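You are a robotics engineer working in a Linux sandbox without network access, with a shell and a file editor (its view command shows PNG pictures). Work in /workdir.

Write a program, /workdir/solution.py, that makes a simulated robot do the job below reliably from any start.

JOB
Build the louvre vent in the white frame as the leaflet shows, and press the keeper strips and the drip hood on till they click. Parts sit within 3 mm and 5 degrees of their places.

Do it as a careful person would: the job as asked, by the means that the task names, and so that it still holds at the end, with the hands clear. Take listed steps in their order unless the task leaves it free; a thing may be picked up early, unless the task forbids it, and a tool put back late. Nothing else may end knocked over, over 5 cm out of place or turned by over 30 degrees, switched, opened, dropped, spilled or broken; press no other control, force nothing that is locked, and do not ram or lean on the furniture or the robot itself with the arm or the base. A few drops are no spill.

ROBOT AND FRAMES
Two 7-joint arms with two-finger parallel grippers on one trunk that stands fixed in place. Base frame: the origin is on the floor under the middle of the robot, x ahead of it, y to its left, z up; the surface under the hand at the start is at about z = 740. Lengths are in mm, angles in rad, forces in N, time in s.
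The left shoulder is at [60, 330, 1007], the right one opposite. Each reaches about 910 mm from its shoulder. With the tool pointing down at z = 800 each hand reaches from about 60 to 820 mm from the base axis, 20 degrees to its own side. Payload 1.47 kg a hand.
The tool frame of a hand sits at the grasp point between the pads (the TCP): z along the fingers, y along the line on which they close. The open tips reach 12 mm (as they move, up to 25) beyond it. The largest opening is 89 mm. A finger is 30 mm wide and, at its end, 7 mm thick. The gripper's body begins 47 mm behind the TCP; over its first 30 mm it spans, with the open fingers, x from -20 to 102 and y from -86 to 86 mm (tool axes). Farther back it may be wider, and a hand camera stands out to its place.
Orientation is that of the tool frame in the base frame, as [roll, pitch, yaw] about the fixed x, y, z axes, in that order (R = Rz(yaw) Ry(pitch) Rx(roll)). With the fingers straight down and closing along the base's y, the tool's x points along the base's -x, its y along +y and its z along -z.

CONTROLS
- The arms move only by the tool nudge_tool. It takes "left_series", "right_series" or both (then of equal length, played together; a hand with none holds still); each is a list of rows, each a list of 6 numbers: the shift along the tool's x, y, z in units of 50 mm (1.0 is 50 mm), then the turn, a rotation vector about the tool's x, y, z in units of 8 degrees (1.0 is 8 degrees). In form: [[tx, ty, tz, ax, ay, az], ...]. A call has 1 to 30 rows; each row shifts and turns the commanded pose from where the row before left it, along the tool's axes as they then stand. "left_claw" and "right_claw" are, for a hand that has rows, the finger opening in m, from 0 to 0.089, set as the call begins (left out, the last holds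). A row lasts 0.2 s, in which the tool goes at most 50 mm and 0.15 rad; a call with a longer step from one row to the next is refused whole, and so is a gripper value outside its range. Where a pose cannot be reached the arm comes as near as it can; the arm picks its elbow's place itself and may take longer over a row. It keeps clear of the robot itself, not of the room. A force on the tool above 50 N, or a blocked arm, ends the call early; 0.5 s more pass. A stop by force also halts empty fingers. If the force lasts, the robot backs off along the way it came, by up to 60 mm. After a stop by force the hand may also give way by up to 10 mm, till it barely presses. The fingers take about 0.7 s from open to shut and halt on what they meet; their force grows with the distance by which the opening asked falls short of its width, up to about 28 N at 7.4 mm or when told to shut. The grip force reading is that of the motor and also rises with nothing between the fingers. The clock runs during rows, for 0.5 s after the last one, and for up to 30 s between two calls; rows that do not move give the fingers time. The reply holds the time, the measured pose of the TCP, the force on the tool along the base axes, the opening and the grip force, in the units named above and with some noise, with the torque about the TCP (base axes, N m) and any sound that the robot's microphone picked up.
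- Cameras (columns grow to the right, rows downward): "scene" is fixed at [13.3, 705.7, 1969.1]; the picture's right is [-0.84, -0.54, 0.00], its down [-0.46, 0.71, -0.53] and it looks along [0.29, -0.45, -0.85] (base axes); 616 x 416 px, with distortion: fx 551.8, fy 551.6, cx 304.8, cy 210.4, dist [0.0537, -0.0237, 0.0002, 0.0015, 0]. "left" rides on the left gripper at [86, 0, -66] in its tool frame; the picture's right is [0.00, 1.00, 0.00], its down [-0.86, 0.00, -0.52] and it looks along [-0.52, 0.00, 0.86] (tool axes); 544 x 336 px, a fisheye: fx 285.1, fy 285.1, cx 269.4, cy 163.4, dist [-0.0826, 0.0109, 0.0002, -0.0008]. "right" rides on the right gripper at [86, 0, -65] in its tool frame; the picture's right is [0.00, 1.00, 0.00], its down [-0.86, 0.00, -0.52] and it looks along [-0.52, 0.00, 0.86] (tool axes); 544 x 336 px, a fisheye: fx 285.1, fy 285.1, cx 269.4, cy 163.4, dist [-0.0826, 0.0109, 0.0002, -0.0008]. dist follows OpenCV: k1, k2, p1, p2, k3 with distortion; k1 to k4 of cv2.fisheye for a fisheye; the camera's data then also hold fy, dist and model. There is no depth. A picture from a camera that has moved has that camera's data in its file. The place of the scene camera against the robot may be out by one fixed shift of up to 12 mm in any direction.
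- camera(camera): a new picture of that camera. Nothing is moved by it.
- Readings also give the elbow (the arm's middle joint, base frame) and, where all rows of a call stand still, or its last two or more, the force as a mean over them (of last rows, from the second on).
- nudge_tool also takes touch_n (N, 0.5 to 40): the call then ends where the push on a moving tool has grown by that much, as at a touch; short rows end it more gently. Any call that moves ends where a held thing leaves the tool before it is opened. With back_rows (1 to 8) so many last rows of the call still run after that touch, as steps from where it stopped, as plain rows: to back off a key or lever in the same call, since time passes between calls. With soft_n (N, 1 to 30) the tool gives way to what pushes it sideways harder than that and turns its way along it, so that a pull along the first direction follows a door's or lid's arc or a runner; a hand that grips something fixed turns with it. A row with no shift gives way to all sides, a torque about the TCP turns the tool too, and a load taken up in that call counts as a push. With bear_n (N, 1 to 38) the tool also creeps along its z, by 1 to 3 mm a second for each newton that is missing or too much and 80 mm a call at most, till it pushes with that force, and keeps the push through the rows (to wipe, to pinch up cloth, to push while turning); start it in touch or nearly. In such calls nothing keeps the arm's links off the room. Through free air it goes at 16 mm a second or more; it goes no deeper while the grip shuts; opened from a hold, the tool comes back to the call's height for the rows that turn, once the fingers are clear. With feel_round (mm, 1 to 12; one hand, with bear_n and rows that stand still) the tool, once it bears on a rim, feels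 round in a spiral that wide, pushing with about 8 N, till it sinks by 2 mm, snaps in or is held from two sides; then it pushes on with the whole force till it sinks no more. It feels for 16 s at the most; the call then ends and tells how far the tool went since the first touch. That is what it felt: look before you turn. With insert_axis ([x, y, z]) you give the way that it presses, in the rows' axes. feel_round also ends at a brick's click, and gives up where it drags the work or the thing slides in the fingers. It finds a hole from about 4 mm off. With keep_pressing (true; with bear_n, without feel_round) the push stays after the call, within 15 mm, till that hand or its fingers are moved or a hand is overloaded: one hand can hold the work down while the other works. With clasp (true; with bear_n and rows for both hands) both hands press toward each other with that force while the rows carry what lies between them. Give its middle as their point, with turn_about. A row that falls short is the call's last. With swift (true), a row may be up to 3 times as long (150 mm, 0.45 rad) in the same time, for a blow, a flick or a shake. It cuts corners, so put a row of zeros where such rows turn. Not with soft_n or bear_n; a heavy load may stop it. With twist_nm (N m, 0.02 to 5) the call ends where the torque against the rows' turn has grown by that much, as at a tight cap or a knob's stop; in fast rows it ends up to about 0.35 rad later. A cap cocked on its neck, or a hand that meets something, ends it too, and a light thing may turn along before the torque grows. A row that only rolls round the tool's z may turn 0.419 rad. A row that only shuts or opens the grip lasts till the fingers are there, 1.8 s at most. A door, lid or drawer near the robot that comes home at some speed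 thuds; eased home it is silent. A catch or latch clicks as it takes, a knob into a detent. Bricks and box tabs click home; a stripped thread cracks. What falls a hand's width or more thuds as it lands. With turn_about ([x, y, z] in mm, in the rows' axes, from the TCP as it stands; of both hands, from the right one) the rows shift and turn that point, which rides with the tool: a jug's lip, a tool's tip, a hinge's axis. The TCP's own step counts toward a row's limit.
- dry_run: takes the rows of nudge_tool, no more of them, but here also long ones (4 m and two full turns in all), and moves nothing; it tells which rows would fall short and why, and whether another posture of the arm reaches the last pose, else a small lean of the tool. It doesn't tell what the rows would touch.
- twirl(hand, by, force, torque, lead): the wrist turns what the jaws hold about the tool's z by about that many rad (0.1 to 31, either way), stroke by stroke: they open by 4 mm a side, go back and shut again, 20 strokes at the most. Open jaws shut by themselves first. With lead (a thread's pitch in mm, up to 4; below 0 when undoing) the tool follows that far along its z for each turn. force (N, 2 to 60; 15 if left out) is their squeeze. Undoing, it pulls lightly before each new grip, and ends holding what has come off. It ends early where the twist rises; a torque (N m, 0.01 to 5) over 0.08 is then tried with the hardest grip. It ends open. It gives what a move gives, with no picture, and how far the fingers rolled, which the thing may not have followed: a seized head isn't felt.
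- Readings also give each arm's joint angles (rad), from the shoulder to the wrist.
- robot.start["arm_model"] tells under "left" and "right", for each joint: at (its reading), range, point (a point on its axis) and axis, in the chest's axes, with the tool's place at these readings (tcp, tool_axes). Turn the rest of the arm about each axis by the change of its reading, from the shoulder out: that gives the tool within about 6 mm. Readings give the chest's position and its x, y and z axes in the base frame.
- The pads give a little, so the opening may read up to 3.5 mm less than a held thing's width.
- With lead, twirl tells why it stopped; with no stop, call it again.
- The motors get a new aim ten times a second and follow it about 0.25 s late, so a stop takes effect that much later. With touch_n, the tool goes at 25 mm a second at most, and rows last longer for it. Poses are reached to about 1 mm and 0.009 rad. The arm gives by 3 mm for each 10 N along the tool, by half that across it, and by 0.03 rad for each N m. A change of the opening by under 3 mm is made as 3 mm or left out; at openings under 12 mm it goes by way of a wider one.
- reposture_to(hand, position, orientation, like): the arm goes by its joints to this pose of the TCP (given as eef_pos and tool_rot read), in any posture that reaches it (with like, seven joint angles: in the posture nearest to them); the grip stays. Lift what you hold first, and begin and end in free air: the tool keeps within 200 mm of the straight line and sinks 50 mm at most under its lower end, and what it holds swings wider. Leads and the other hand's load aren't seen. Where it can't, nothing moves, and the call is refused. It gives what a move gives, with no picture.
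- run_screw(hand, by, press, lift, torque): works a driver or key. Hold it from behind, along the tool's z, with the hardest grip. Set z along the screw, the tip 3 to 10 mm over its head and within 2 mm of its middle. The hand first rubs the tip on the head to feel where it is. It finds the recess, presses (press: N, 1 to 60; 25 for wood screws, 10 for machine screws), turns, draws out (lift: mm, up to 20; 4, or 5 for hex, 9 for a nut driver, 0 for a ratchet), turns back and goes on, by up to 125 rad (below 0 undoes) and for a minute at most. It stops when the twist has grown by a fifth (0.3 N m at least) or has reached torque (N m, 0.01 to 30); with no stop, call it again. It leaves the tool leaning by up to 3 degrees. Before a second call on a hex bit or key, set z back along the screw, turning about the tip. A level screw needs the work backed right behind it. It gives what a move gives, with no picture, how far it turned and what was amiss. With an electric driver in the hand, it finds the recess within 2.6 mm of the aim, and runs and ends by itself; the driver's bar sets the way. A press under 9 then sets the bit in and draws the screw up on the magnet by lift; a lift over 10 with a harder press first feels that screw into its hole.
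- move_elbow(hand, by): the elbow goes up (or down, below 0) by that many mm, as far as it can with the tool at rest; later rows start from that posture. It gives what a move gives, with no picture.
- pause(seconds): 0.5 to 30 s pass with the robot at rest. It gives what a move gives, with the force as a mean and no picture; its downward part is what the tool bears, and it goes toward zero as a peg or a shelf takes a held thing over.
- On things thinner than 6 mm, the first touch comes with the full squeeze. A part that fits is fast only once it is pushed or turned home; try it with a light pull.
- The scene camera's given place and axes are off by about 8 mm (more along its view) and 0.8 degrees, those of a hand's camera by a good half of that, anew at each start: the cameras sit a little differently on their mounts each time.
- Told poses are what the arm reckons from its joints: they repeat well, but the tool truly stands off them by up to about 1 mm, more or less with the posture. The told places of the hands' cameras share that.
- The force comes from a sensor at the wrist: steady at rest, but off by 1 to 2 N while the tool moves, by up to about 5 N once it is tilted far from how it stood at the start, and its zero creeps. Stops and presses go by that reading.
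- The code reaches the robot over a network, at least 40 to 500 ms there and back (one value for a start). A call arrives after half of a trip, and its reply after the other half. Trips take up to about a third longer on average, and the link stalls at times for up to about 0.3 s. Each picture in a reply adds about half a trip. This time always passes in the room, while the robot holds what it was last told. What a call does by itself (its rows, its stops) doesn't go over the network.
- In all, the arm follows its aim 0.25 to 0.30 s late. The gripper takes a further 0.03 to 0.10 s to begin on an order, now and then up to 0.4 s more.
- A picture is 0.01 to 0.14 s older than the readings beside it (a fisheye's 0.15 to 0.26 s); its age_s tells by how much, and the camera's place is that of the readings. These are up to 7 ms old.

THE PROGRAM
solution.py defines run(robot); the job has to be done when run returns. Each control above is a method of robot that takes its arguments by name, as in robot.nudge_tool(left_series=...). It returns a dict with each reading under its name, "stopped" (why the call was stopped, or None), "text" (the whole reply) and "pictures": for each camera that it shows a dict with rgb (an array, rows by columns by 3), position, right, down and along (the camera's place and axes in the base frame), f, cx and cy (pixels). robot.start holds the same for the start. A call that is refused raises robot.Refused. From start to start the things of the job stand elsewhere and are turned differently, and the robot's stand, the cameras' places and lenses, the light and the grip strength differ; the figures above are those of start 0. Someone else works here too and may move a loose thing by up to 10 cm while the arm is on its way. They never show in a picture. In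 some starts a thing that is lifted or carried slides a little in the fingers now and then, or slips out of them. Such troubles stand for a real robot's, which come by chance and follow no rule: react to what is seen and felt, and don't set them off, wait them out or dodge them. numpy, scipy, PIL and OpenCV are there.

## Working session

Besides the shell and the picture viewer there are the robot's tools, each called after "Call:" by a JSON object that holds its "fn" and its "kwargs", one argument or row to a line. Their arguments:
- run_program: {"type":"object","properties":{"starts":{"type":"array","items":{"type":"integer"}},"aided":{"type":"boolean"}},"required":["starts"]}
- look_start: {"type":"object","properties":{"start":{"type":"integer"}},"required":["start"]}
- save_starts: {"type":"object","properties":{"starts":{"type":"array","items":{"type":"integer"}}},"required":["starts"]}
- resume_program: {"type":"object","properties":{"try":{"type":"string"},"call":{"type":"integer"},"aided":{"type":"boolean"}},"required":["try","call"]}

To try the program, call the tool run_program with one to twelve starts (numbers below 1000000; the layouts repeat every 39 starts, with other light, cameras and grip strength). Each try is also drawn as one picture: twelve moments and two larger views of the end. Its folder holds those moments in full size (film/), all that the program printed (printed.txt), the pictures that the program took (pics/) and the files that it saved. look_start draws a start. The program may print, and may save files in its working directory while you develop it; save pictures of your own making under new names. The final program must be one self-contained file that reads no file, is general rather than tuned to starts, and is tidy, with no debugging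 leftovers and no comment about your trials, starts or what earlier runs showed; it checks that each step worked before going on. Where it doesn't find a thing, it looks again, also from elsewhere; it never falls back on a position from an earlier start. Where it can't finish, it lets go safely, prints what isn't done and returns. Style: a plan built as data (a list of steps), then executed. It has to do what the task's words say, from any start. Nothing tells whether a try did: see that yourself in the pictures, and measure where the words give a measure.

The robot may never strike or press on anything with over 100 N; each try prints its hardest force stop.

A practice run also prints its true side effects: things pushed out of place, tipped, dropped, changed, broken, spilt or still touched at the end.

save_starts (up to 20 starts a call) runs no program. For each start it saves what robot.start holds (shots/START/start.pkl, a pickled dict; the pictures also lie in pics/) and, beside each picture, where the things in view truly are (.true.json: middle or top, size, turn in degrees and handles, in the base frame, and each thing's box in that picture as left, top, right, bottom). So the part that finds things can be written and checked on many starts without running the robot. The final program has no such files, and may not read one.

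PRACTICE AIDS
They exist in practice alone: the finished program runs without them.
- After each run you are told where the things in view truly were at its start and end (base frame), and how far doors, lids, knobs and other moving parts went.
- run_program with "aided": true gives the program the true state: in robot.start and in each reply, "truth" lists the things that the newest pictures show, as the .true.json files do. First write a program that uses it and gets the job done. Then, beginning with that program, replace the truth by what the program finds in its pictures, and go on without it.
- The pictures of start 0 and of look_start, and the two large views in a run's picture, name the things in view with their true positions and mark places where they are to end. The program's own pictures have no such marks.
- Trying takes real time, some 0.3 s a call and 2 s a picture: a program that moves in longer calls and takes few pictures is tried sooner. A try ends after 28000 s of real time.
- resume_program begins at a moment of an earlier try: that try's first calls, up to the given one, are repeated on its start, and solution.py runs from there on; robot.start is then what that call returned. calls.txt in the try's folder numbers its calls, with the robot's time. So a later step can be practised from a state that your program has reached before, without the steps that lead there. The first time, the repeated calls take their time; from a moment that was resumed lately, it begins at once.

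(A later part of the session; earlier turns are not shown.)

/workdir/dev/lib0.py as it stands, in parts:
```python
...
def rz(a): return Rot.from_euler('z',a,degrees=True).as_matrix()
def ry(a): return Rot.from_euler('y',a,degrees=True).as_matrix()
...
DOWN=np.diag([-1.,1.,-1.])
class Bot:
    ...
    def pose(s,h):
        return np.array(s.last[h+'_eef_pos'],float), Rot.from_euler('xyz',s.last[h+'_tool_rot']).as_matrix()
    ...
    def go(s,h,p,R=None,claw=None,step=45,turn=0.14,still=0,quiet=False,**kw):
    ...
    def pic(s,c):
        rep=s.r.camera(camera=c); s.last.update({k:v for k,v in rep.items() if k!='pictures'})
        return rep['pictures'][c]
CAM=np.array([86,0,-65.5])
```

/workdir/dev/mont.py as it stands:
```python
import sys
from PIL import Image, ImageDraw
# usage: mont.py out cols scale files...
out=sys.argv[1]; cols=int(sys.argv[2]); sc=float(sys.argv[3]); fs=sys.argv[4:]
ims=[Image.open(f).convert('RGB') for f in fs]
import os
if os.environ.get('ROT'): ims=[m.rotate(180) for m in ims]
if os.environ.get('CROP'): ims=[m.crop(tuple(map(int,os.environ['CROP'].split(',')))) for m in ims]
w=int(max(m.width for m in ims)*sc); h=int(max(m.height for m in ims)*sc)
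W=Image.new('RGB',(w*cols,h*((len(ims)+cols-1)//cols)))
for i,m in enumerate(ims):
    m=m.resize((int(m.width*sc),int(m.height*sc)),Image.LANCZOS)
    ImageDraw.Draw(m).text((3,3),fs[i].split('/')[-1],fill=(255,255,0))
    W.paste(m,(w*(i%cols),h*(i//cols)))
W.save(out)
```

View /workdir/tmp/a.png

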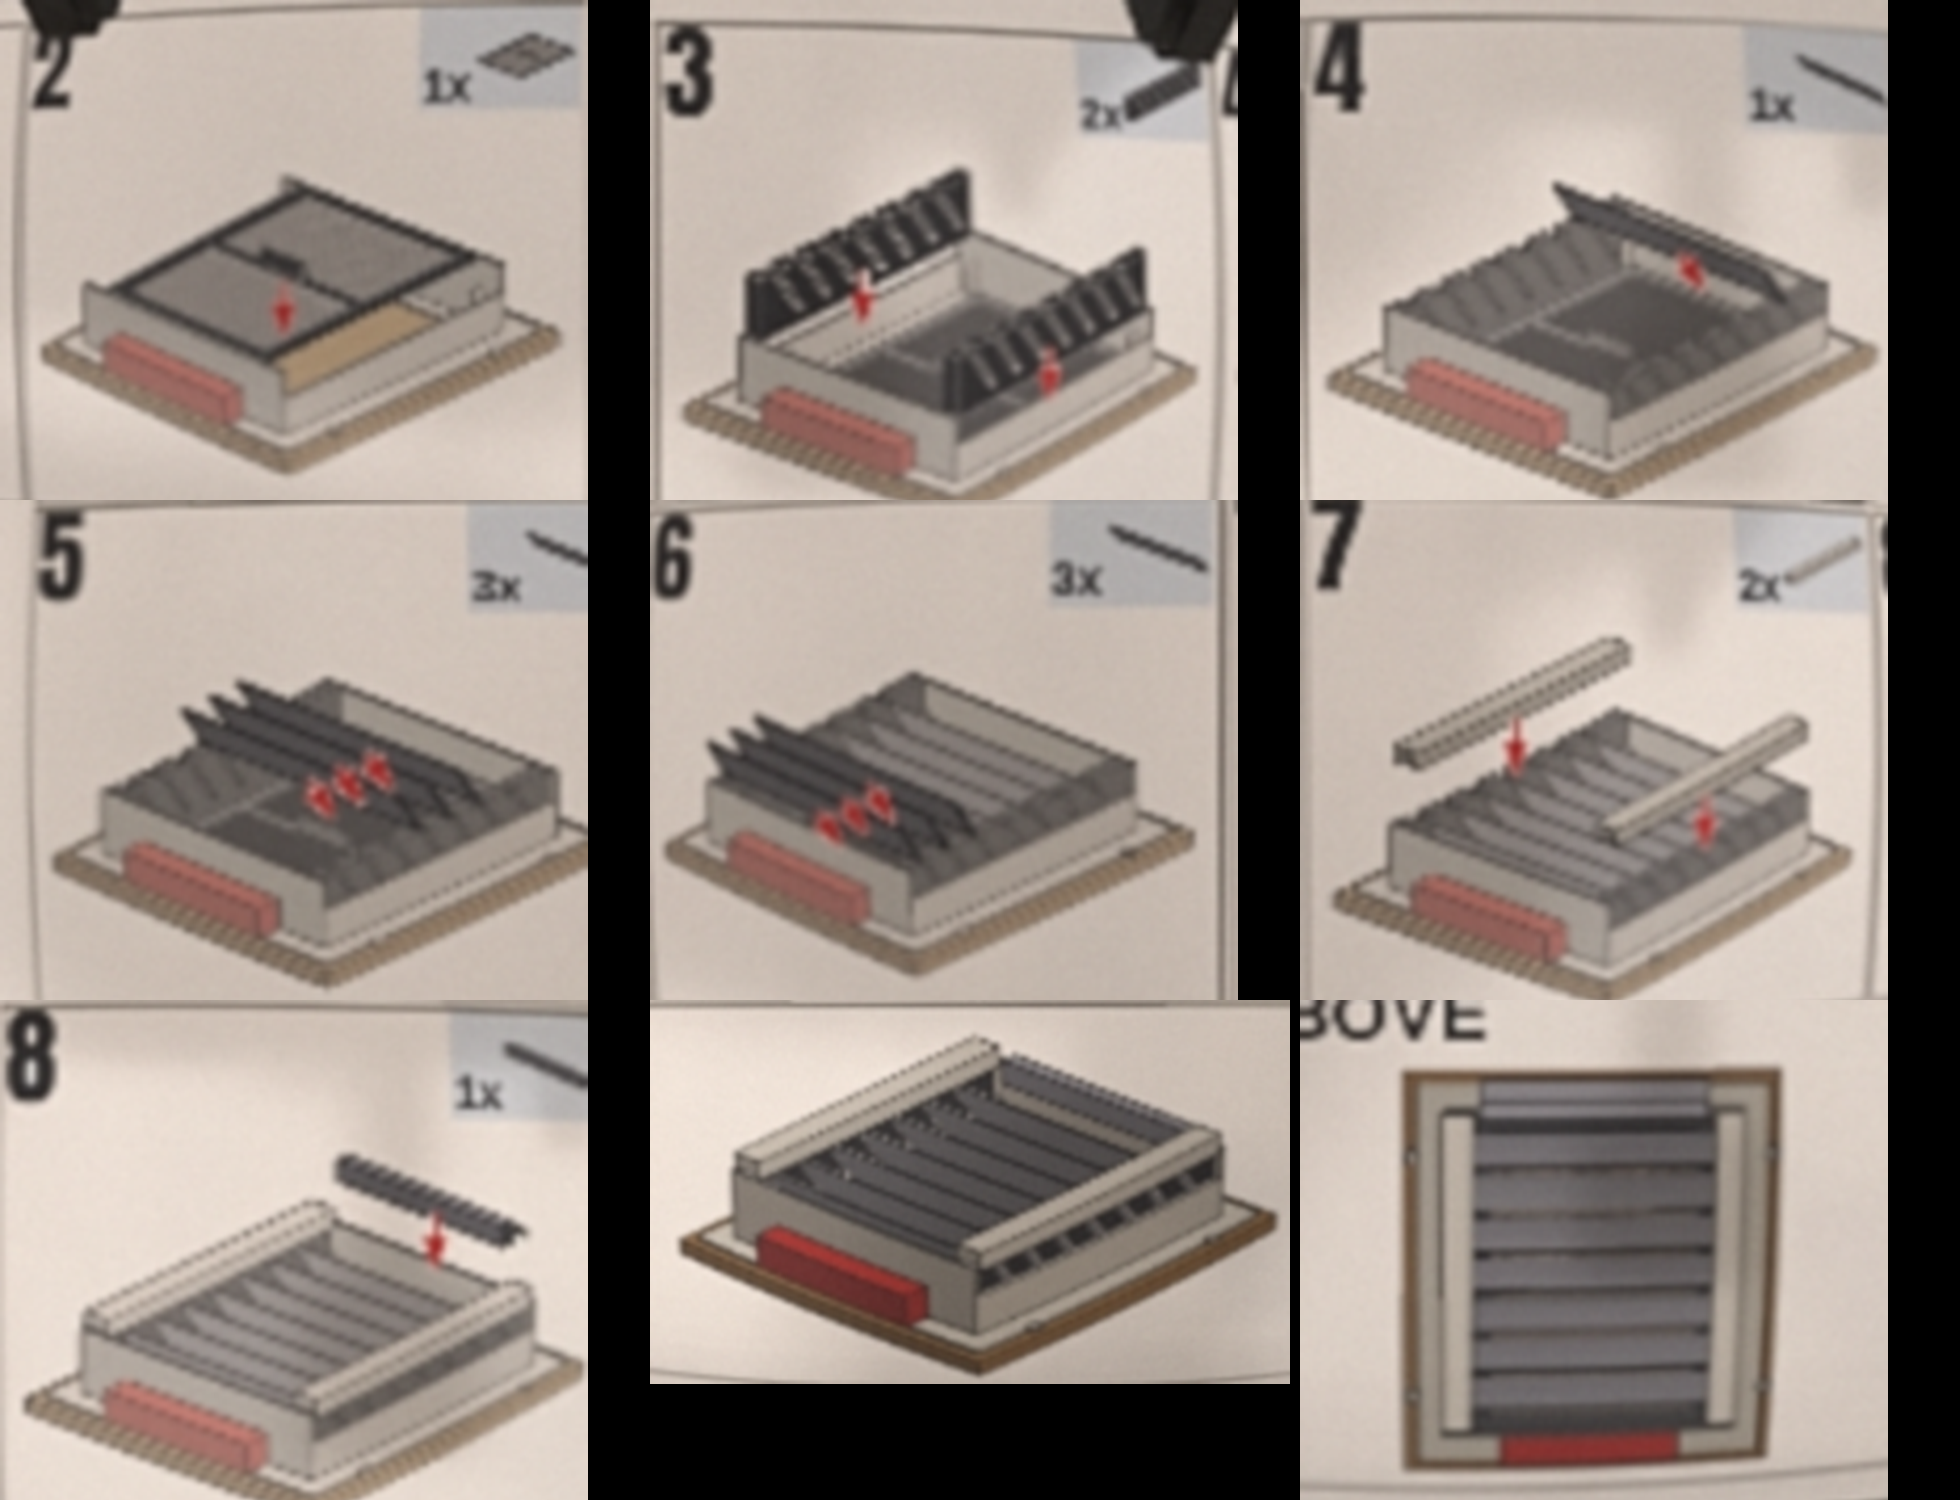

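View /workdir/runs/004_start0/film.png

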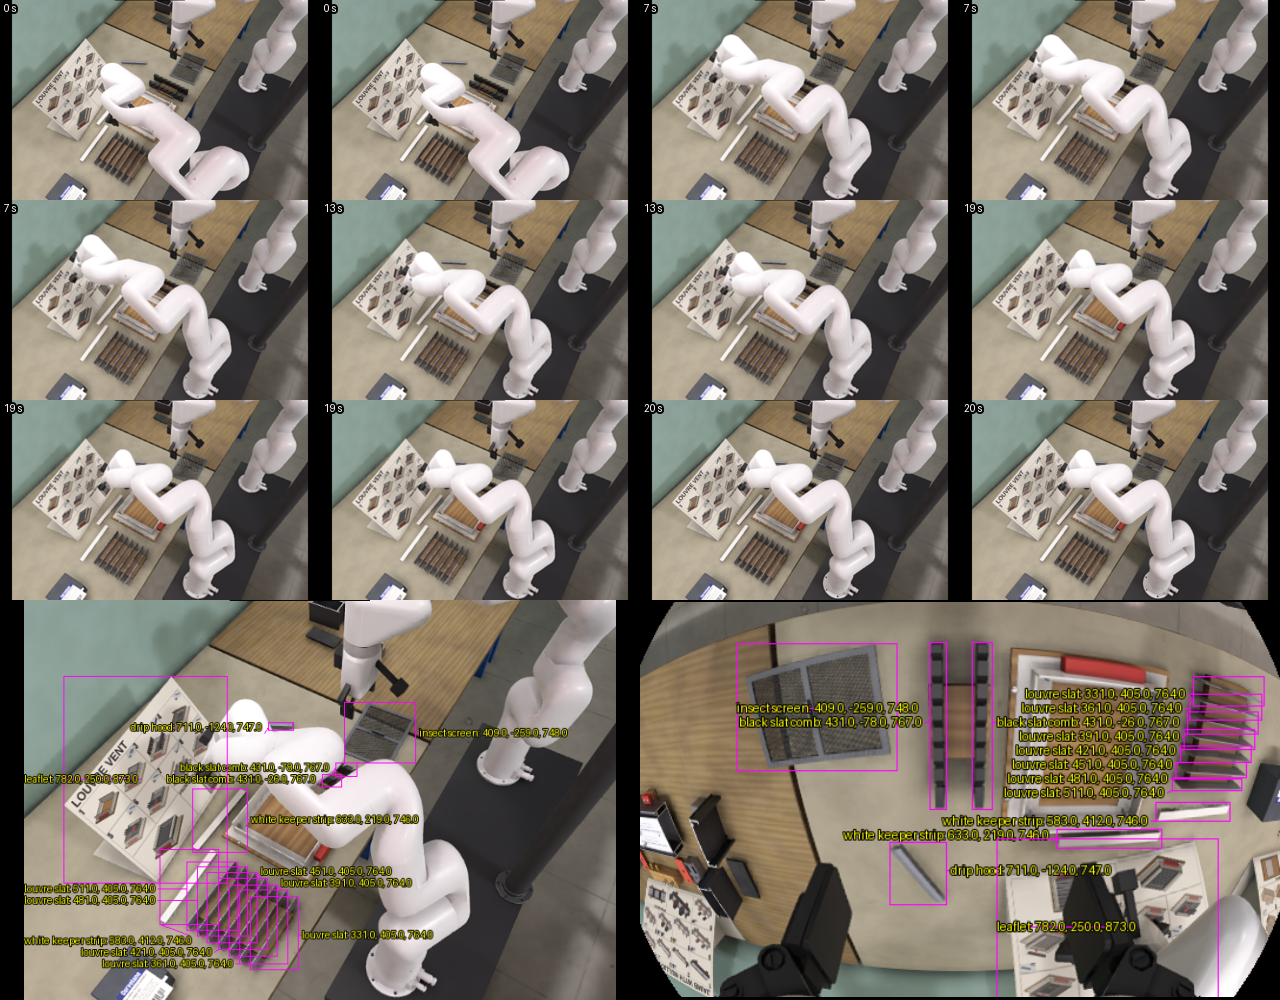

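```bash
cd /workdir; cat >> dev/lib0.py <<'E'
def look(b,h,tgt,az,el,d,claw=None):
    """camera looks along azimuth az (0=+x), el degrees below level"""
    R=rz(az)@ry(-(58.9-el))@DOWN
    al=R@np.array([-0.516,0,0.8566])
    cam=np.array(tgt,float)-al*d
    p=cam-R@CAM
    p0,R0=b.pose(h)
    zs=max(p[2],p0[2],900)
    if p0[2]<zs-1: b.go(h,[p0[0],p0[1],zs],quiet=True)
    b.go(h,[p[0],p[1],zs],R,quiet=True,claw=claw)
    b.go(h,p,R,still=1)
    print('   j',b.last[h+'_joint angles'])
    return b.pic(h)
E
cat > dev/e2.py <<'E'
def run(robot):
    b=Bot(robot)
    print(robot.start.get('truth'))
    b.go('left',[400,480,1030])
    h='right'
    look(b,h,[430,150,760],0,75,260)
    look(b,h,[540,150,770],0,40,200)
    look(b,h,[540,70,770],0,60,150)
    look(b,h,[330,70,770],0,85,150)
    look(b,h,[430,150,760],60,35,280)
    look(b,h,[430,-78,770],90,25,200)
    look(b,h,[350,-78,770],90,30,150)
    look(b,h,[510,-78,770],90,30,150)
    look(b,h,[430,-52,770],0,80,220)
    look(b,h,[409,-259,750],0,75,230)
    look(b,h,[409,-259,750],0,30,170)
    look(b,h,[409,-259,750],90,30,170)
    e=np.array([711,-124,747.])+74*np.array([math.cos(math.radians(-152)),math.sin(math.radians(-152)),0])
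    look(b,h,e,28,25,140)
    look(b,h,[711,-124,747.],28,75,150)
    look(b,h,[711,-124,747.],60,40,170)
    b.go(h,[400,-300,1050],DOWN)
    h='left'
    look(b,h,[583,412,746],0,50,190)
    look(b,h,[579,518,746],-88,25,140)
    look(b,h,[420,499,760],-90,25,200)
    look(b,h,[430,150,760],-90,40,260)
    look(b,h,[330,70,770],-120,45,170)
    look(b,h,[540,70,770],-60,45,170)
E
cat dev/lib0.py dev/e2.py > solution.py
```

```text
(no output)
```

Call:
{"fn": "run_program", "kwargs": {
  "starts": [0],
  "aided": true
}}

```text
start 0: the program ran to its end; ended at 96 s after 78 calls; force stops 0; side effects: none; picture: runs/005_start0/film.png
truly, at the start (base frame, mm): insect screen middle [409.0, -259.0, 748.0], turned 4.0 degrees; black slat comb middle [431.0, -26.0, 767.0], turned -90.0 degrees; black slat comb middle [431.0, -78.0, 767.0], turned -90.0 degrees; louvre slat middle [331.0, 405.0, 764.0], turned -90.0 degrees; louvre slat middle [361.0, 405.0, 764.0], turned -90.0 degrees; louvre slat middle [391.0, 405.0, 764.0], turned -90.0 degrees; louvre slat middle [421.0, 405.0, 764.0], turned -90.0 degrees; louvre slat middle [451.0, 405.0, 764.0], turned -90.0 degrees; louvre slat middle [481.0, 405.0, 764.0], turned -90.0 degrees; louvre slat middle [511.0, 405.0, 764.0], turned -90.0 degrees; white keeper strip middle [583.0, 412.0, 746.0], turned 2.0 degrees; white keeper strip middle [633.0, 219.0, 746.0], turned 0.0 degrees; drip hood middle [711.0, -124.0, 747.0], turned -152.0 degrees; leaflet middle [782.0, 250.0, 873.0], turned -83.0 degrees; label middle [479.0, 665.0, 815.0], turned -90.0 degrees; label feeder middle [517.0, 665.0, 777.0], turned -90.0 degrees
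truly, at the end (base frame, mm): insect screen middle [409.0, -259.0, 748.0], turned 4.0 degrees; black slat comb middle [431.0, -26.0, 767.0], turned -90.0 degrees; black slat comb middle [431.0, -78.0, 767.0], turned -90.0 degrees; louvre slat middle [331.0, 405.0, 764.0], turned -90.0 degrees; louvre slat middle [361.0, 405.0, 764.0], turned -90.0 degrees; louvre slat middle [391.0, 405.0, 764.0], turned -90.0 degrees; louvre slat middle [421.0, 405.0, 764.0], turned -90.0 degrees; louvre slat middle [451.0, 405.0, 764.0], turned -90.0 degrees; louvre slat middle [481.0, 405.0, 764.0], turned -90.0 degrees; louvre slat middle [511.0, 405.0, 764.0], turned -90.0 degrees; white keeper strip middle [583.0, 412.0, 746.0], turned 2.0 degrees; white keeper strip middle [633.0, 219.0, 746.0], turned 0.0 degrees; drip hood middle [711.0, -124.0, 747.0], turned -152.0 degrees; leaflet middle [782.0, 250.0, 873.0], turned -83.0 degrees; tongued end channel middle [600.0, -546.0, 783.0], turned 86.0 degrees
truly, parts that move: mailer right inner wall turns from 90 (shut) to 0 (open) degrees: 0 at the start, 0 to 0 on the way, 0 at the end
17] F [0.2, 0.0, -0.1] gap 88.9 None t 42.0
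   j [-0.494, 1.363, 1.717, 1.698, -0.984, 1.801, -1.843]
right go [ 414.07 -259.    885.42] err [-0.27 -0.1   0.08] rot [-0.2   0.23  0.03] F [0.0, 0.0, 0.1] gap 88.9 None t 46.2
   j [-1.168, 1.478, 1.868, 2.178, -1.063, 1.897, -2.028]
right go [ 368.77 -259.    819.31] err [ 0.93  0.2  80.59] rot [-0.08  0.08  0.05] F [0.7, 0.2, 0.2] gap 88.9 stopped in row 1 (right hand): the arm was blocked (arm near the robot's body); the commanded pose is now the measured one t 51.7
   j [-1.773, 1.531, 2.107, 2.957, -1.508, 1.449, -1.916]
right go [ 409.   -299.23  819.31] err [-18.8   18.53  79.29] rot [ -0.16   0.15 -42.65] F [0.4, -0.3, 0.0] gap 88.9 None t 57.6
   j [-1.838, 2.054, 1.906, 2.803, -1.473, 1.635, -3.06]
right go [ 628.94 -167.63  799.85] err [-0.14  1.03 -0.25] rot [0.11 0.16 0.34] F [0.6, -0.1, -0.2] gap 88.9 None t 64.0
   j [-1.054, 1.712, 1.543, 2.112, -2.039, 1.124, -2.512]
right go [ 733.72 -111.92  805.13] err [-23.42 -11.68  90.97] rot [ 4.89 -9.41 -0.1 ] F [0.2, -0.3, 0.0] gap 88.9 None t 68.7
   j [0.049, 1.346, 1.581, 0.496, -1.466, 1.869, -3.07]
right go [ 697.21 -147.89  822.25] err [ 8.29 14.69 76.75] rot [-10.73  11.11 -19.94] F [0.4, 0.0, 0.0] gap 88.9 None t 72.4
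   j [-0.325, 1.459, 1.81, 1.077, -1.56, 1.77, -3.065]
right go [ 400. -300. 1050.] err [-1.9  0.3 -1.6] rot [ 0.32 -0.29 -0.09] F [0.0, 0.1, 0.3] gap 88.9 None t 75.5
left go [556.06 412.   840.22] err [ 2.24 -0.6  -0.02] rot [ 0.02 -0.32  0.09] F [-0.2, 0.2, 0.4] gap 88.9 None t 79.0
   j [1.724, -0.731, -1.801, 2.162, -0.974, 0.855, -2.655]
left go [578.34 536.92 798.85] err [-14.14 -87.52 100.25] rot [13.17 13.89 60.63] F [-0.2, 0.0, 0.3] gap 88.9 None t 83.3
   j [1.667, -1.756, -1.183, 2.019, -1.518, 1.71, -3.063]
left go [420.   572.3  838.24] err [ 144.2  -123.     60.86] rot [13.46 13.7  62.61] F [-0.3, 0.0, 0.3] gap 88.9 None t 85.6
   j [1.667, -1.756, -1.183, 2.019, -1.518, 1.71, -3.063]
left go [430.   246.49 893.14] err [129.8  196.51   5.06] rot [ 0.05  5.36 62.73] F [-0.3, 0.2, 0.4] gap 88.9 None t 87.8
   j [1.679, -1.798, -1.161, 2.04, -1.539, 1.749, -3.063]
left go [340.46  88.11 847.36] err [218.24 351.69  52.94] rot [-3.76  3.94 92.38] F [-0.1, -0.1, 0.2] gap 88.9 None t 91.1
   j [1.705, -1.847, -1.121, 2.044, -1.569, 1.803, -3.063]
left go [529.54  88.11 847.36] err [-0.44  0.39 -0.66] rot [-0.12 -0.17 -0.29] F [-0.2, 0.0, 0.4] gap 88.9 None t 95.3
   j [2.334, -1.637, -1.381, 2.07, -1.588, 1.529, -2.939]
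```

```bash
cd /workdir; cut -c1-250 runs/005_start0/printed.txt | head -24; ls runs/005_start0/pics/*.png | wc -l; ROT=1 python3 dev/mont.py tmp/a.png 3 1.2 $(ls runs/005_start0/pics/*right.png | tail -n +2)
```

```text
[{'name': 'insect screen', 'centre': [409.0, -259.0, 748.0], 'size': [156.0, 212.0, 17.0], 'yaw': 4.0, 'tilt': 0, 'foot_top_z': [740.0, 757.0]}, {'name': 'black slat comb', 'centre': [431.0, -26.0, 767.0], 'size': [12.0, 213.0, 47.0], 'yaw': -90.0, '
left go [ 400.  480. 1030.] err [-0.4  0.1 -0.2] rot [-0.17 -0.11  0.01] F [-0.1, -0.4, 0.1] gap 88.9 None t 1.5
right go [427.33 150.   924.41] err [-0.93 -0.7  -1.21] rot [-0.09  0.4   0.06] F [0.0, -0.1, 0.1] gap 88.9 None t 5.2
   j [0.745, 0.677, 0.141, 1.201, 0.127, 1.459, -2.306]
right go [489.45 150.   864.54] err [ 0.05  0.2  -0.54] rot [-0.36 -0.01 -0.03] F [0.0, 0.1, -0.2] gap 88.9 None t 8.8
   j [0.929, 0.56, -0.023, 1.642, -0.365, 0.771, -1.991]
right go [549.81  70.   832.81] err [-0.11 -0.8   0.59] rot [-0.03  0.22  0.09] F [0.2, 0.3, -0.1] gap 88.9 None t 15.1
   j [0.628, 0.702, 0.07, 1.429, -0.037, 1.031, -2.443]
right go [365.43  70.   822.78] err [ 0.37  0.1  -0.38] rot [0.18 0.08 0.  ] F [0.0, 0.0, 0.2] gap 88.9 None t 19.9
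   j [0.635, 0.536, 0.175, 1.747, 0.253, 1.203, -2.475]
right go [367.95  42.53 895.71] err [-0.45 -0.33 -0.21] rot [-0.25 -0.19 -0.22] F [0.0, 0.2, -0.1] gap 88.9 None t 26.7
   j [-0.745, 0.897, 1.682, 2.384, -1.286, 0.822, -2.471]
right go [ 430.   -151.3   848.24] err [-27.    83.4   50.56] rot [ -4.06   0.75 -13.24] F [0.7, 0.1, 0.3] gap 88.9 None t 30.9
   j [-1.037, 1.902, 1.871, 2.508, -1.576, 1.494, -3.058]
right go [ 350.   -100.91  829.3 ] err [51.6  32.01 68.6 ] rot [  0.69   0.6  -13.33] F [0.0, 0.3, 0.0] gap 88.9 None t 34.1
   j [-1.023, 1.946, 1.885, 2.51, -1.588, 1.541, -3.056]
right go [ 510.   -100.91  829.3 ] err [-108.1    31.71   70.9 ] rot [  0.56   0.52 -13.38] F [0.1, 0.0, 0.2] gap 88.9 None t 37.3
   j [-1.023, 1.932, 1.888, 2.506, -1.578, 1.534, -3.053]
right go [448.59 -52.   894.62] err [-0.29 -0.2  -0.32] rot [-0.08  0.21 -0.17] F [0.2, 0.0, -0.1] gap 88.9 None t 42.0
   j [-0.494, 1.363, 1.717, 1.698, -0.984, 1.801, -1.843]
right go [ 414.07 -259.    885.42] err [-0.27 -0.1   0.08] rot [-0.2   0.23  0.03] F [0.0, 0.0, 0.1] gap 88.9 None t 46.2
   j [-1.168, 1.478, 1.868, 2.178, -1.063, 1.897, -2.028]
right go [ 368.77 -259.    819.31] err [ 0.93  0.2  80.59] rot [-0.08  0.08  0.05] F [0.7, 0.2, 0.2] gap 88.9 stopped in row 1 (right hand): the arm was blocked (arm near the robot's body); the commanded pose is now the measured one t 51.7
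   j [-1.773, 1.531, 2.107, 2.957, -1.508, 1.449, -1.916]
24
```

View /workdir/tmp/a.png

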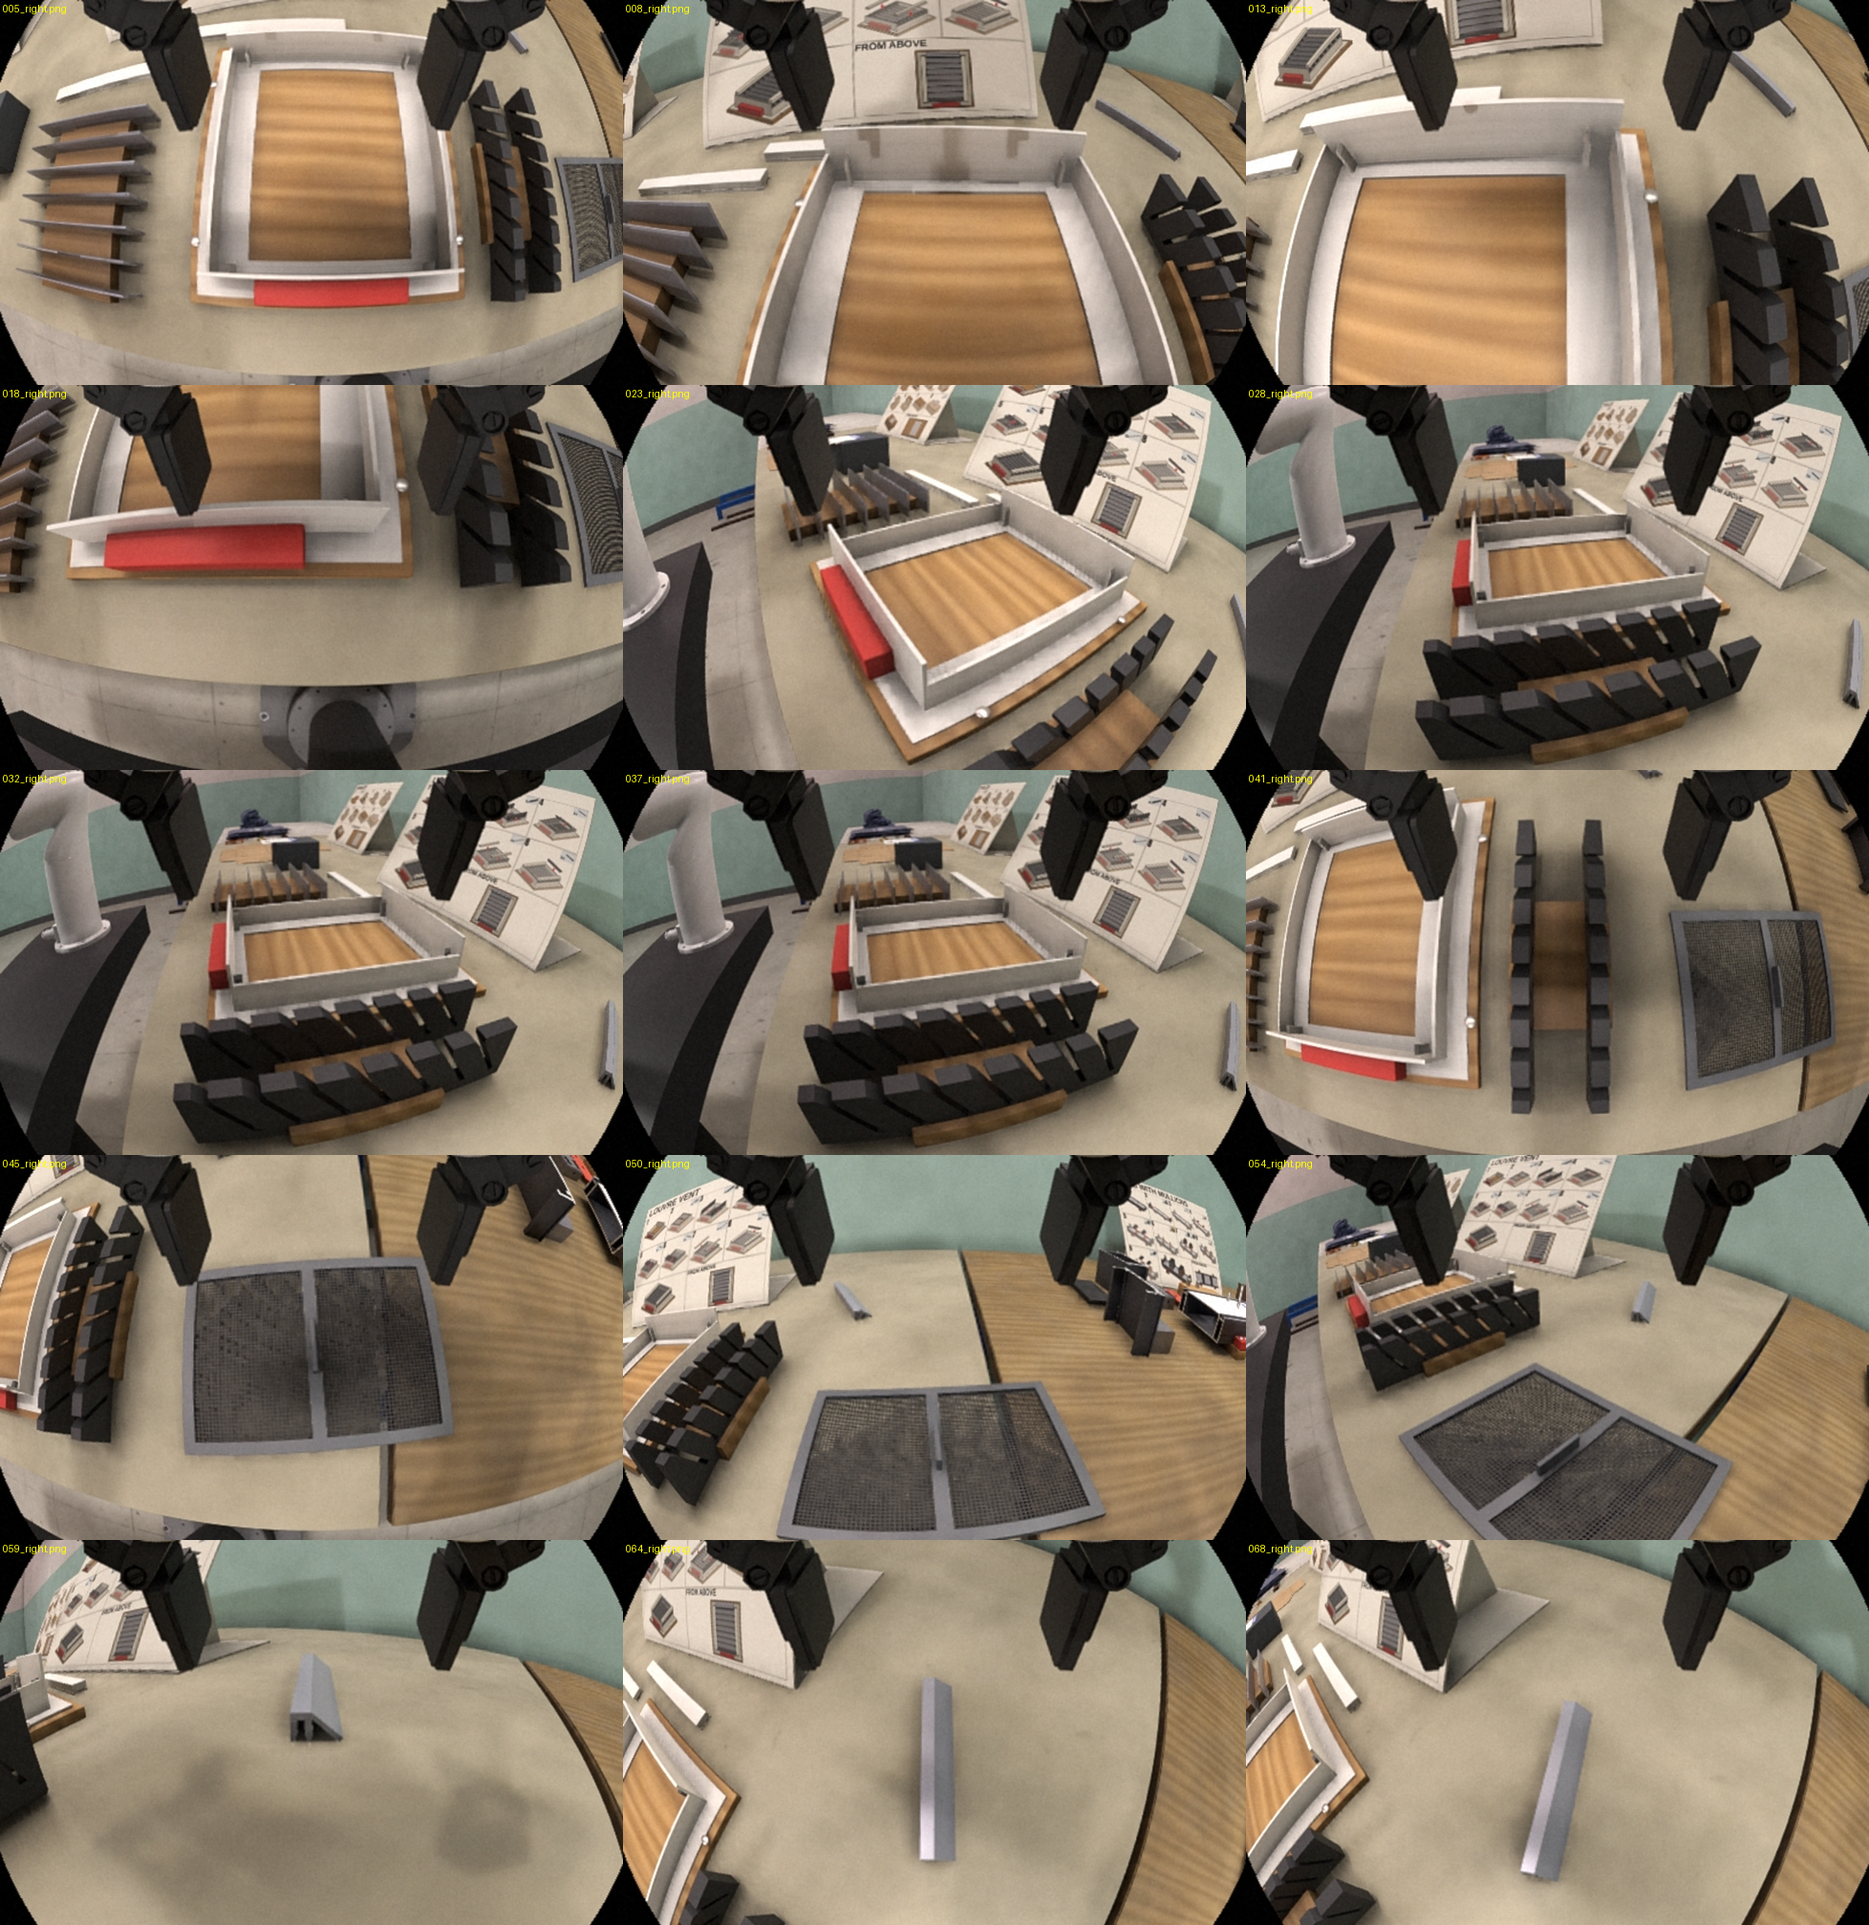

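```bash
cd /workdir; cat > dev/crop.py <<'E'
import sys
from PIL import Image, ImageDraw
# crop.py out cols cellw cellh  file:x0,y0,x1,y1[:r] ...   (r = rotate 180 first)
out=sys.argv[1]; cols=int(sys.argv[2]); w=int(sys.argv[3]); h=int(sys.argv[4]); it=sys.argv[5:]
W=Image.new('RGB',(w*cols,h*((len(it)+cols-1)//cols)))
for i,s in enumerate(it):
    p=s.split(':'); m=Image.open(p[0]).convert('RGB')
    if len(p)>2: m=m.rotate(180)
    b=tuple(map(int,p[1].split(','))); m=m.crop(b); sc=min(w/m.width,h/m.height)
    m=m.resize((int(m.width*sc),int(m.height*sc)),Image.BICUBIC)
    if len(p)>3: m=m.point(lambda v:int(255*(v/255)**float(p[3])))
    W.paste(m,(w*(i%cols),h*(i//cols)))
W.save(out)
E
P=runs/005_start0/pics; ls $P/*left.png; python3 dev/crop.py tmp/a.png 3 600 450 $P/059_right.png:235,120,315,180:r $P/013_right.png:260,80,380,170:r $P/008_right.png:330,105,430,180:r $P/032_right.png:140,200,300,320:r:0.5 $P/032_right.png:300,180,460,300:r:0.5 $P/054_right.png:230,220,330,295:r; ROT=1 python3 dev/mont.py tmp/b.png 3 1.1 $(ls $P/*left.png | tail -n +2)
```

```text
runs/005_start0/pics/000_left.png
runs/005_start0/pics/073_left.png
runs/005_start0/pics/078_left.png
runs/005_start0/pics/082_left.png
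runs/005_start0/pics/085_left.png
runs/005_start0/pics/090_left.png
runs/005_start0/pics/093_left.png
```

View /workdir/tmp/a.png

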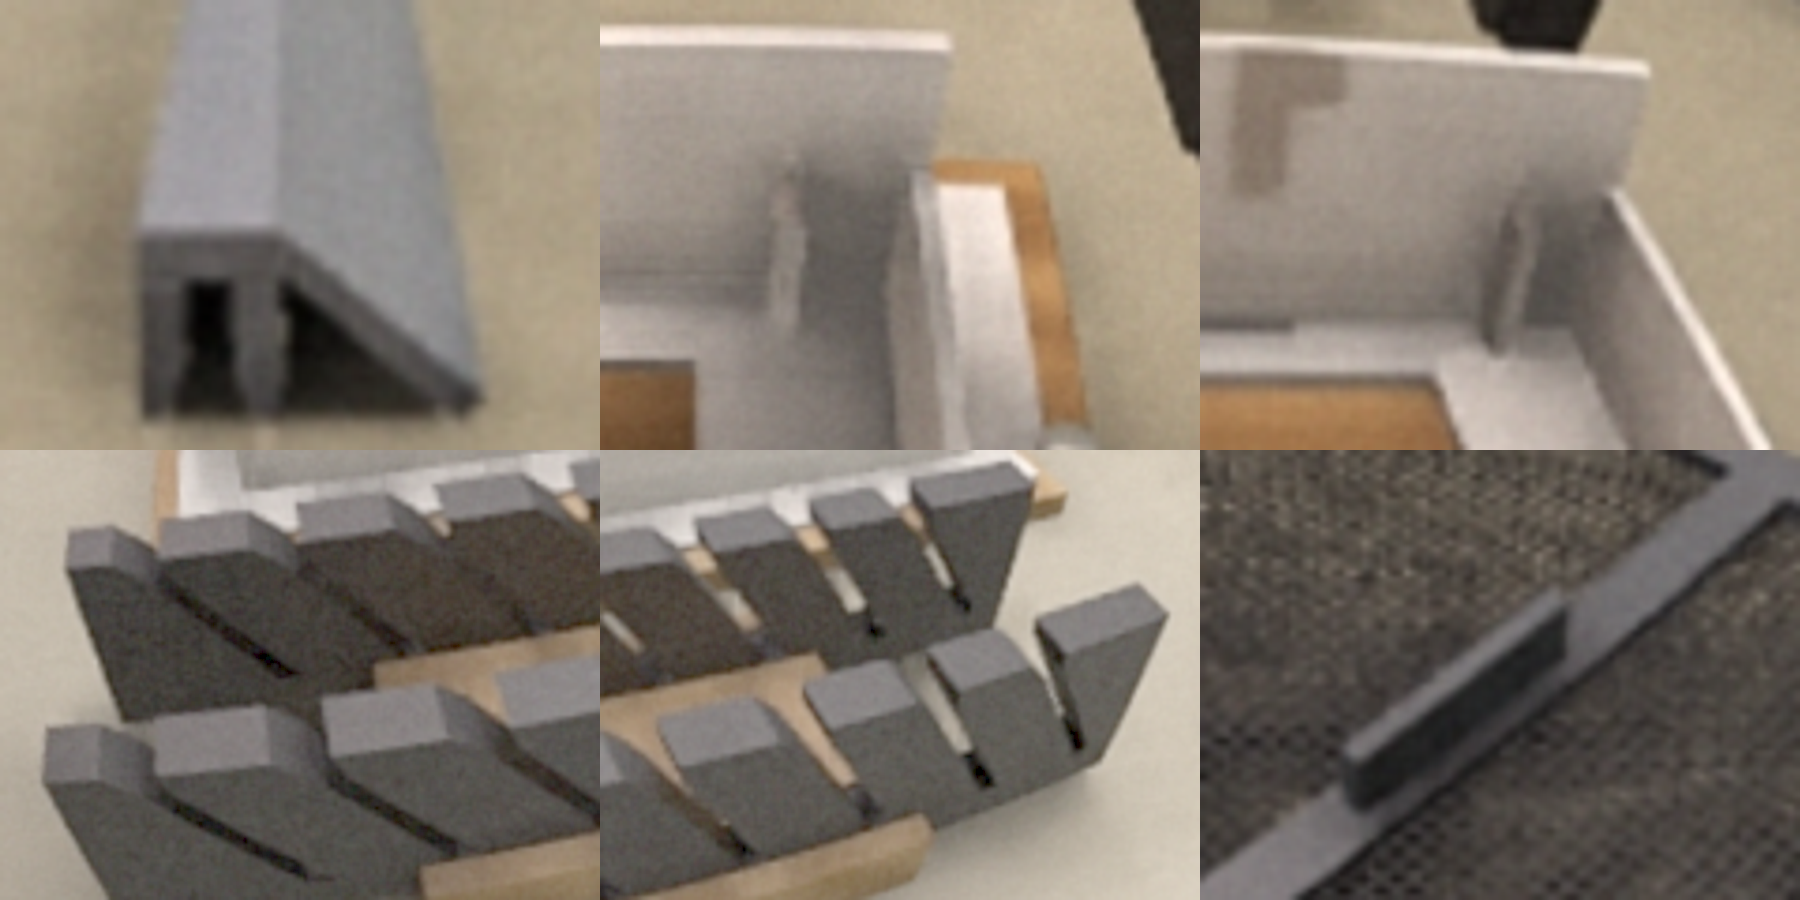

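View /workdir/tmp/b.png

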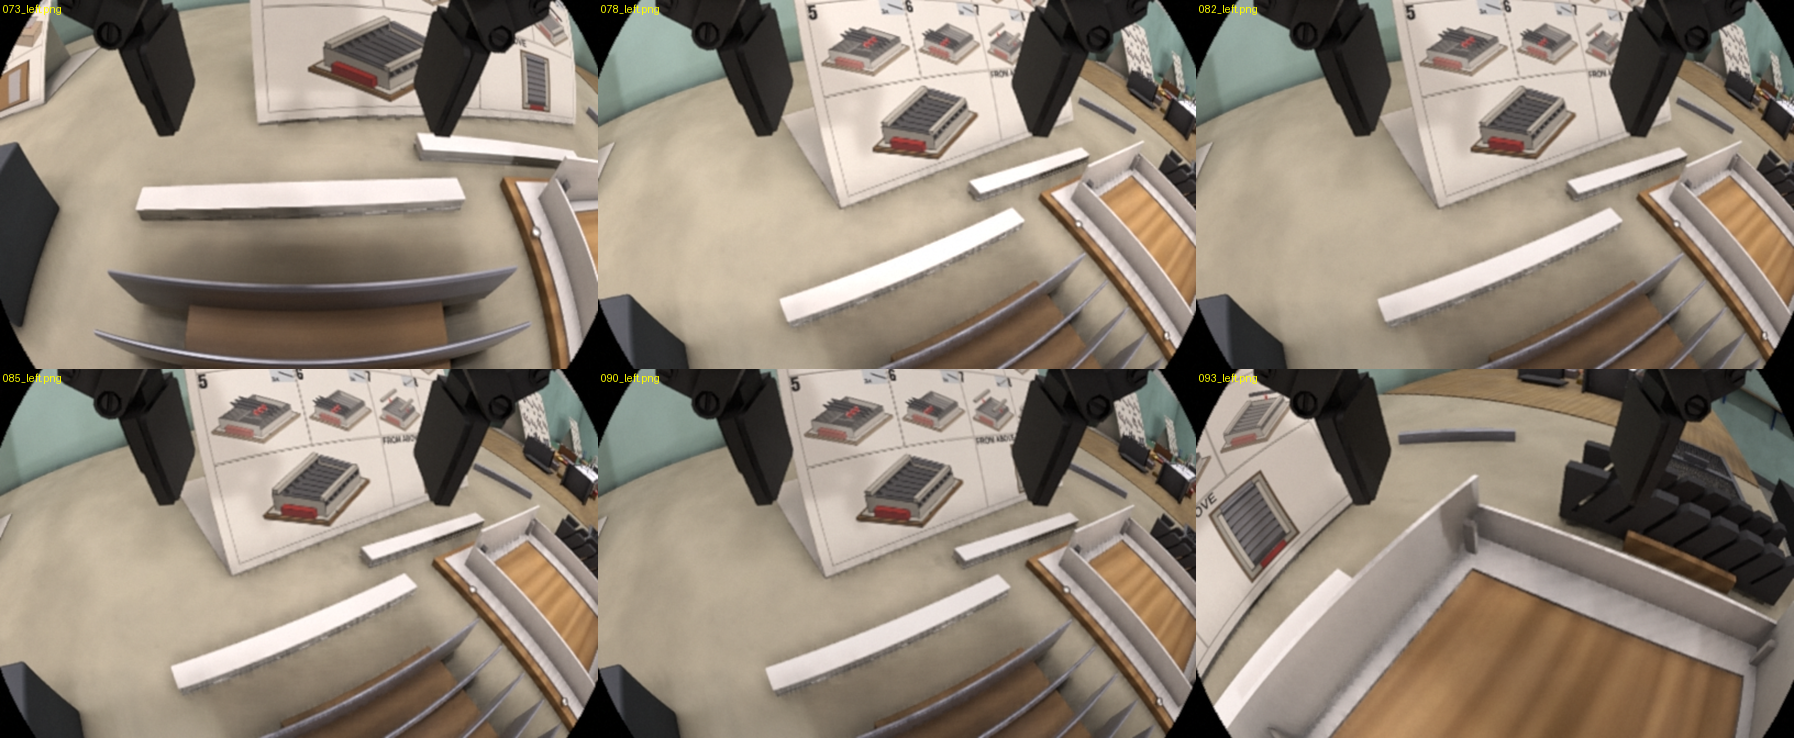

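```bash
cd /workdir; cat > tmp/k.py <<'E'
import pickle,numpy as np
from scipy.spatial.transform import Rotation as Rot
np.set_printoptions(precision=3,suppress=True,linewidth=150)
for st in (0,7):
  s=pickle.load(open(f'shots/{st}/start.pkl','rb'))
  for h in ('left','right'):
    m=s['arm_model'][h]
    P=np.array(m['point']+[m['tcp']]);A=np.array(m['axis']);T=np.array(m['tool_axes'])
    for i in range(7):
        R=Rot.from_rotvec(-m['at'][i]*A[i]/np.linalg.norm(A[i])).as_matrix()
        P[i+1:]=(P[i+1:]-P[i])@R.T+P[i]; A[i+1:]=A[i+1:]@R.T; T=T@R.T
    print(h);print(np.c_[P,np.r_[A,[[0,0,0]]]]);print(T)
E
python3 tmp/k.py
```

```text
left
[[ 60.    330.      0.      0.      0.     -1.   ]
 [ 60.    330.      0.      0.      1.      0.   ]
 [ 60.069 330.022 293.02   -0.     -0.     -1.   ]
 [112.476 330.009 292.957  -0.      1.     -0.   ]
 [ 34.943 330.027 635.465  -0.      0.     -1.   ]
 [ 34.943 330.027 635.465   0.      1.     -0.   ]
 [-41.075 330.036 732.467  -0.     -0.     -1.   ]
 [-41.026 329.994 882.267   0.      0.      0.   ]]
[[-1.  0.  0.]
 [-0. -1.  0.]
 [ 0.  0.  1.]]
right
[[  60.    -330.       0.       0.       0.       1.   ]
 [  60.    -330.       0.      -0.       1.       0.   ]
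 [  60.039 -330.022  292.951    0.      -0.       1.   ]
 [ 112.501 -330.046  292.955   -0.       1.       0.   ]
 [  34.993 -330.067  635.465    0.      -0.       1.   ]
 [  34.993 -330.067  635.465   -0.       1.       0.   ]
 [ -41.021 -330.029  732.456    0.      -0.       1.   ]
 [ -40.993 -330.066  882.256    0.       0.       0.   ]]
[[-1. -0.  0.]
 [ 0. -1. -0.]
 [ 0. -0.  1.]]
left
[[ 60.    330.      0.      0.      0.     -1.   ]
 [ 60.    330.      0.      0.      1.      0.   ]
 [ 60.025 329.983 292.98    0.     -0.     -1.   ]
 [112.466 329.994 293.06    0.      1.     -0.   ]
 [ 34.979 330.023 635.587   0.      0.     -1.   ]
 [ 34.979 330.023 635.587  -0.      1.      0.   ]
 [-41.04  330.002 732.625   0.     -0.     -1.   ]
 [-41.051 330.035 882.425   0.      0.      0.   ]]
[[-1.  0. -0.]
 [-0. -1.  0.]
 [-0.  0.  1.]]
right
[[  60.    -330.       0.       0.       0.       1.   ]
 [  60.    -330.       0.      -0.       1.       0.   ]
 [  59.983 -330.029  293.007   -0.      -0.       1.   ]
 [ 112.521 -329.996  293.017   -0.       1.       0.   ]
 [  35.012 -330.038  635.515   -0.      -0.       1.   ]
 [  35.012 -330.038  635.515   -0.       1.       0.   ]
 [ -40.978 -330.031  732.509   -0.      -0.       1.   ]
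 [ -40.991 -330.046  882.309    0.       0.       0.   ]]
[[-1. -0. -0.]
 [ 0. -1. -0.]
 [-0. -0.  1.]]
```

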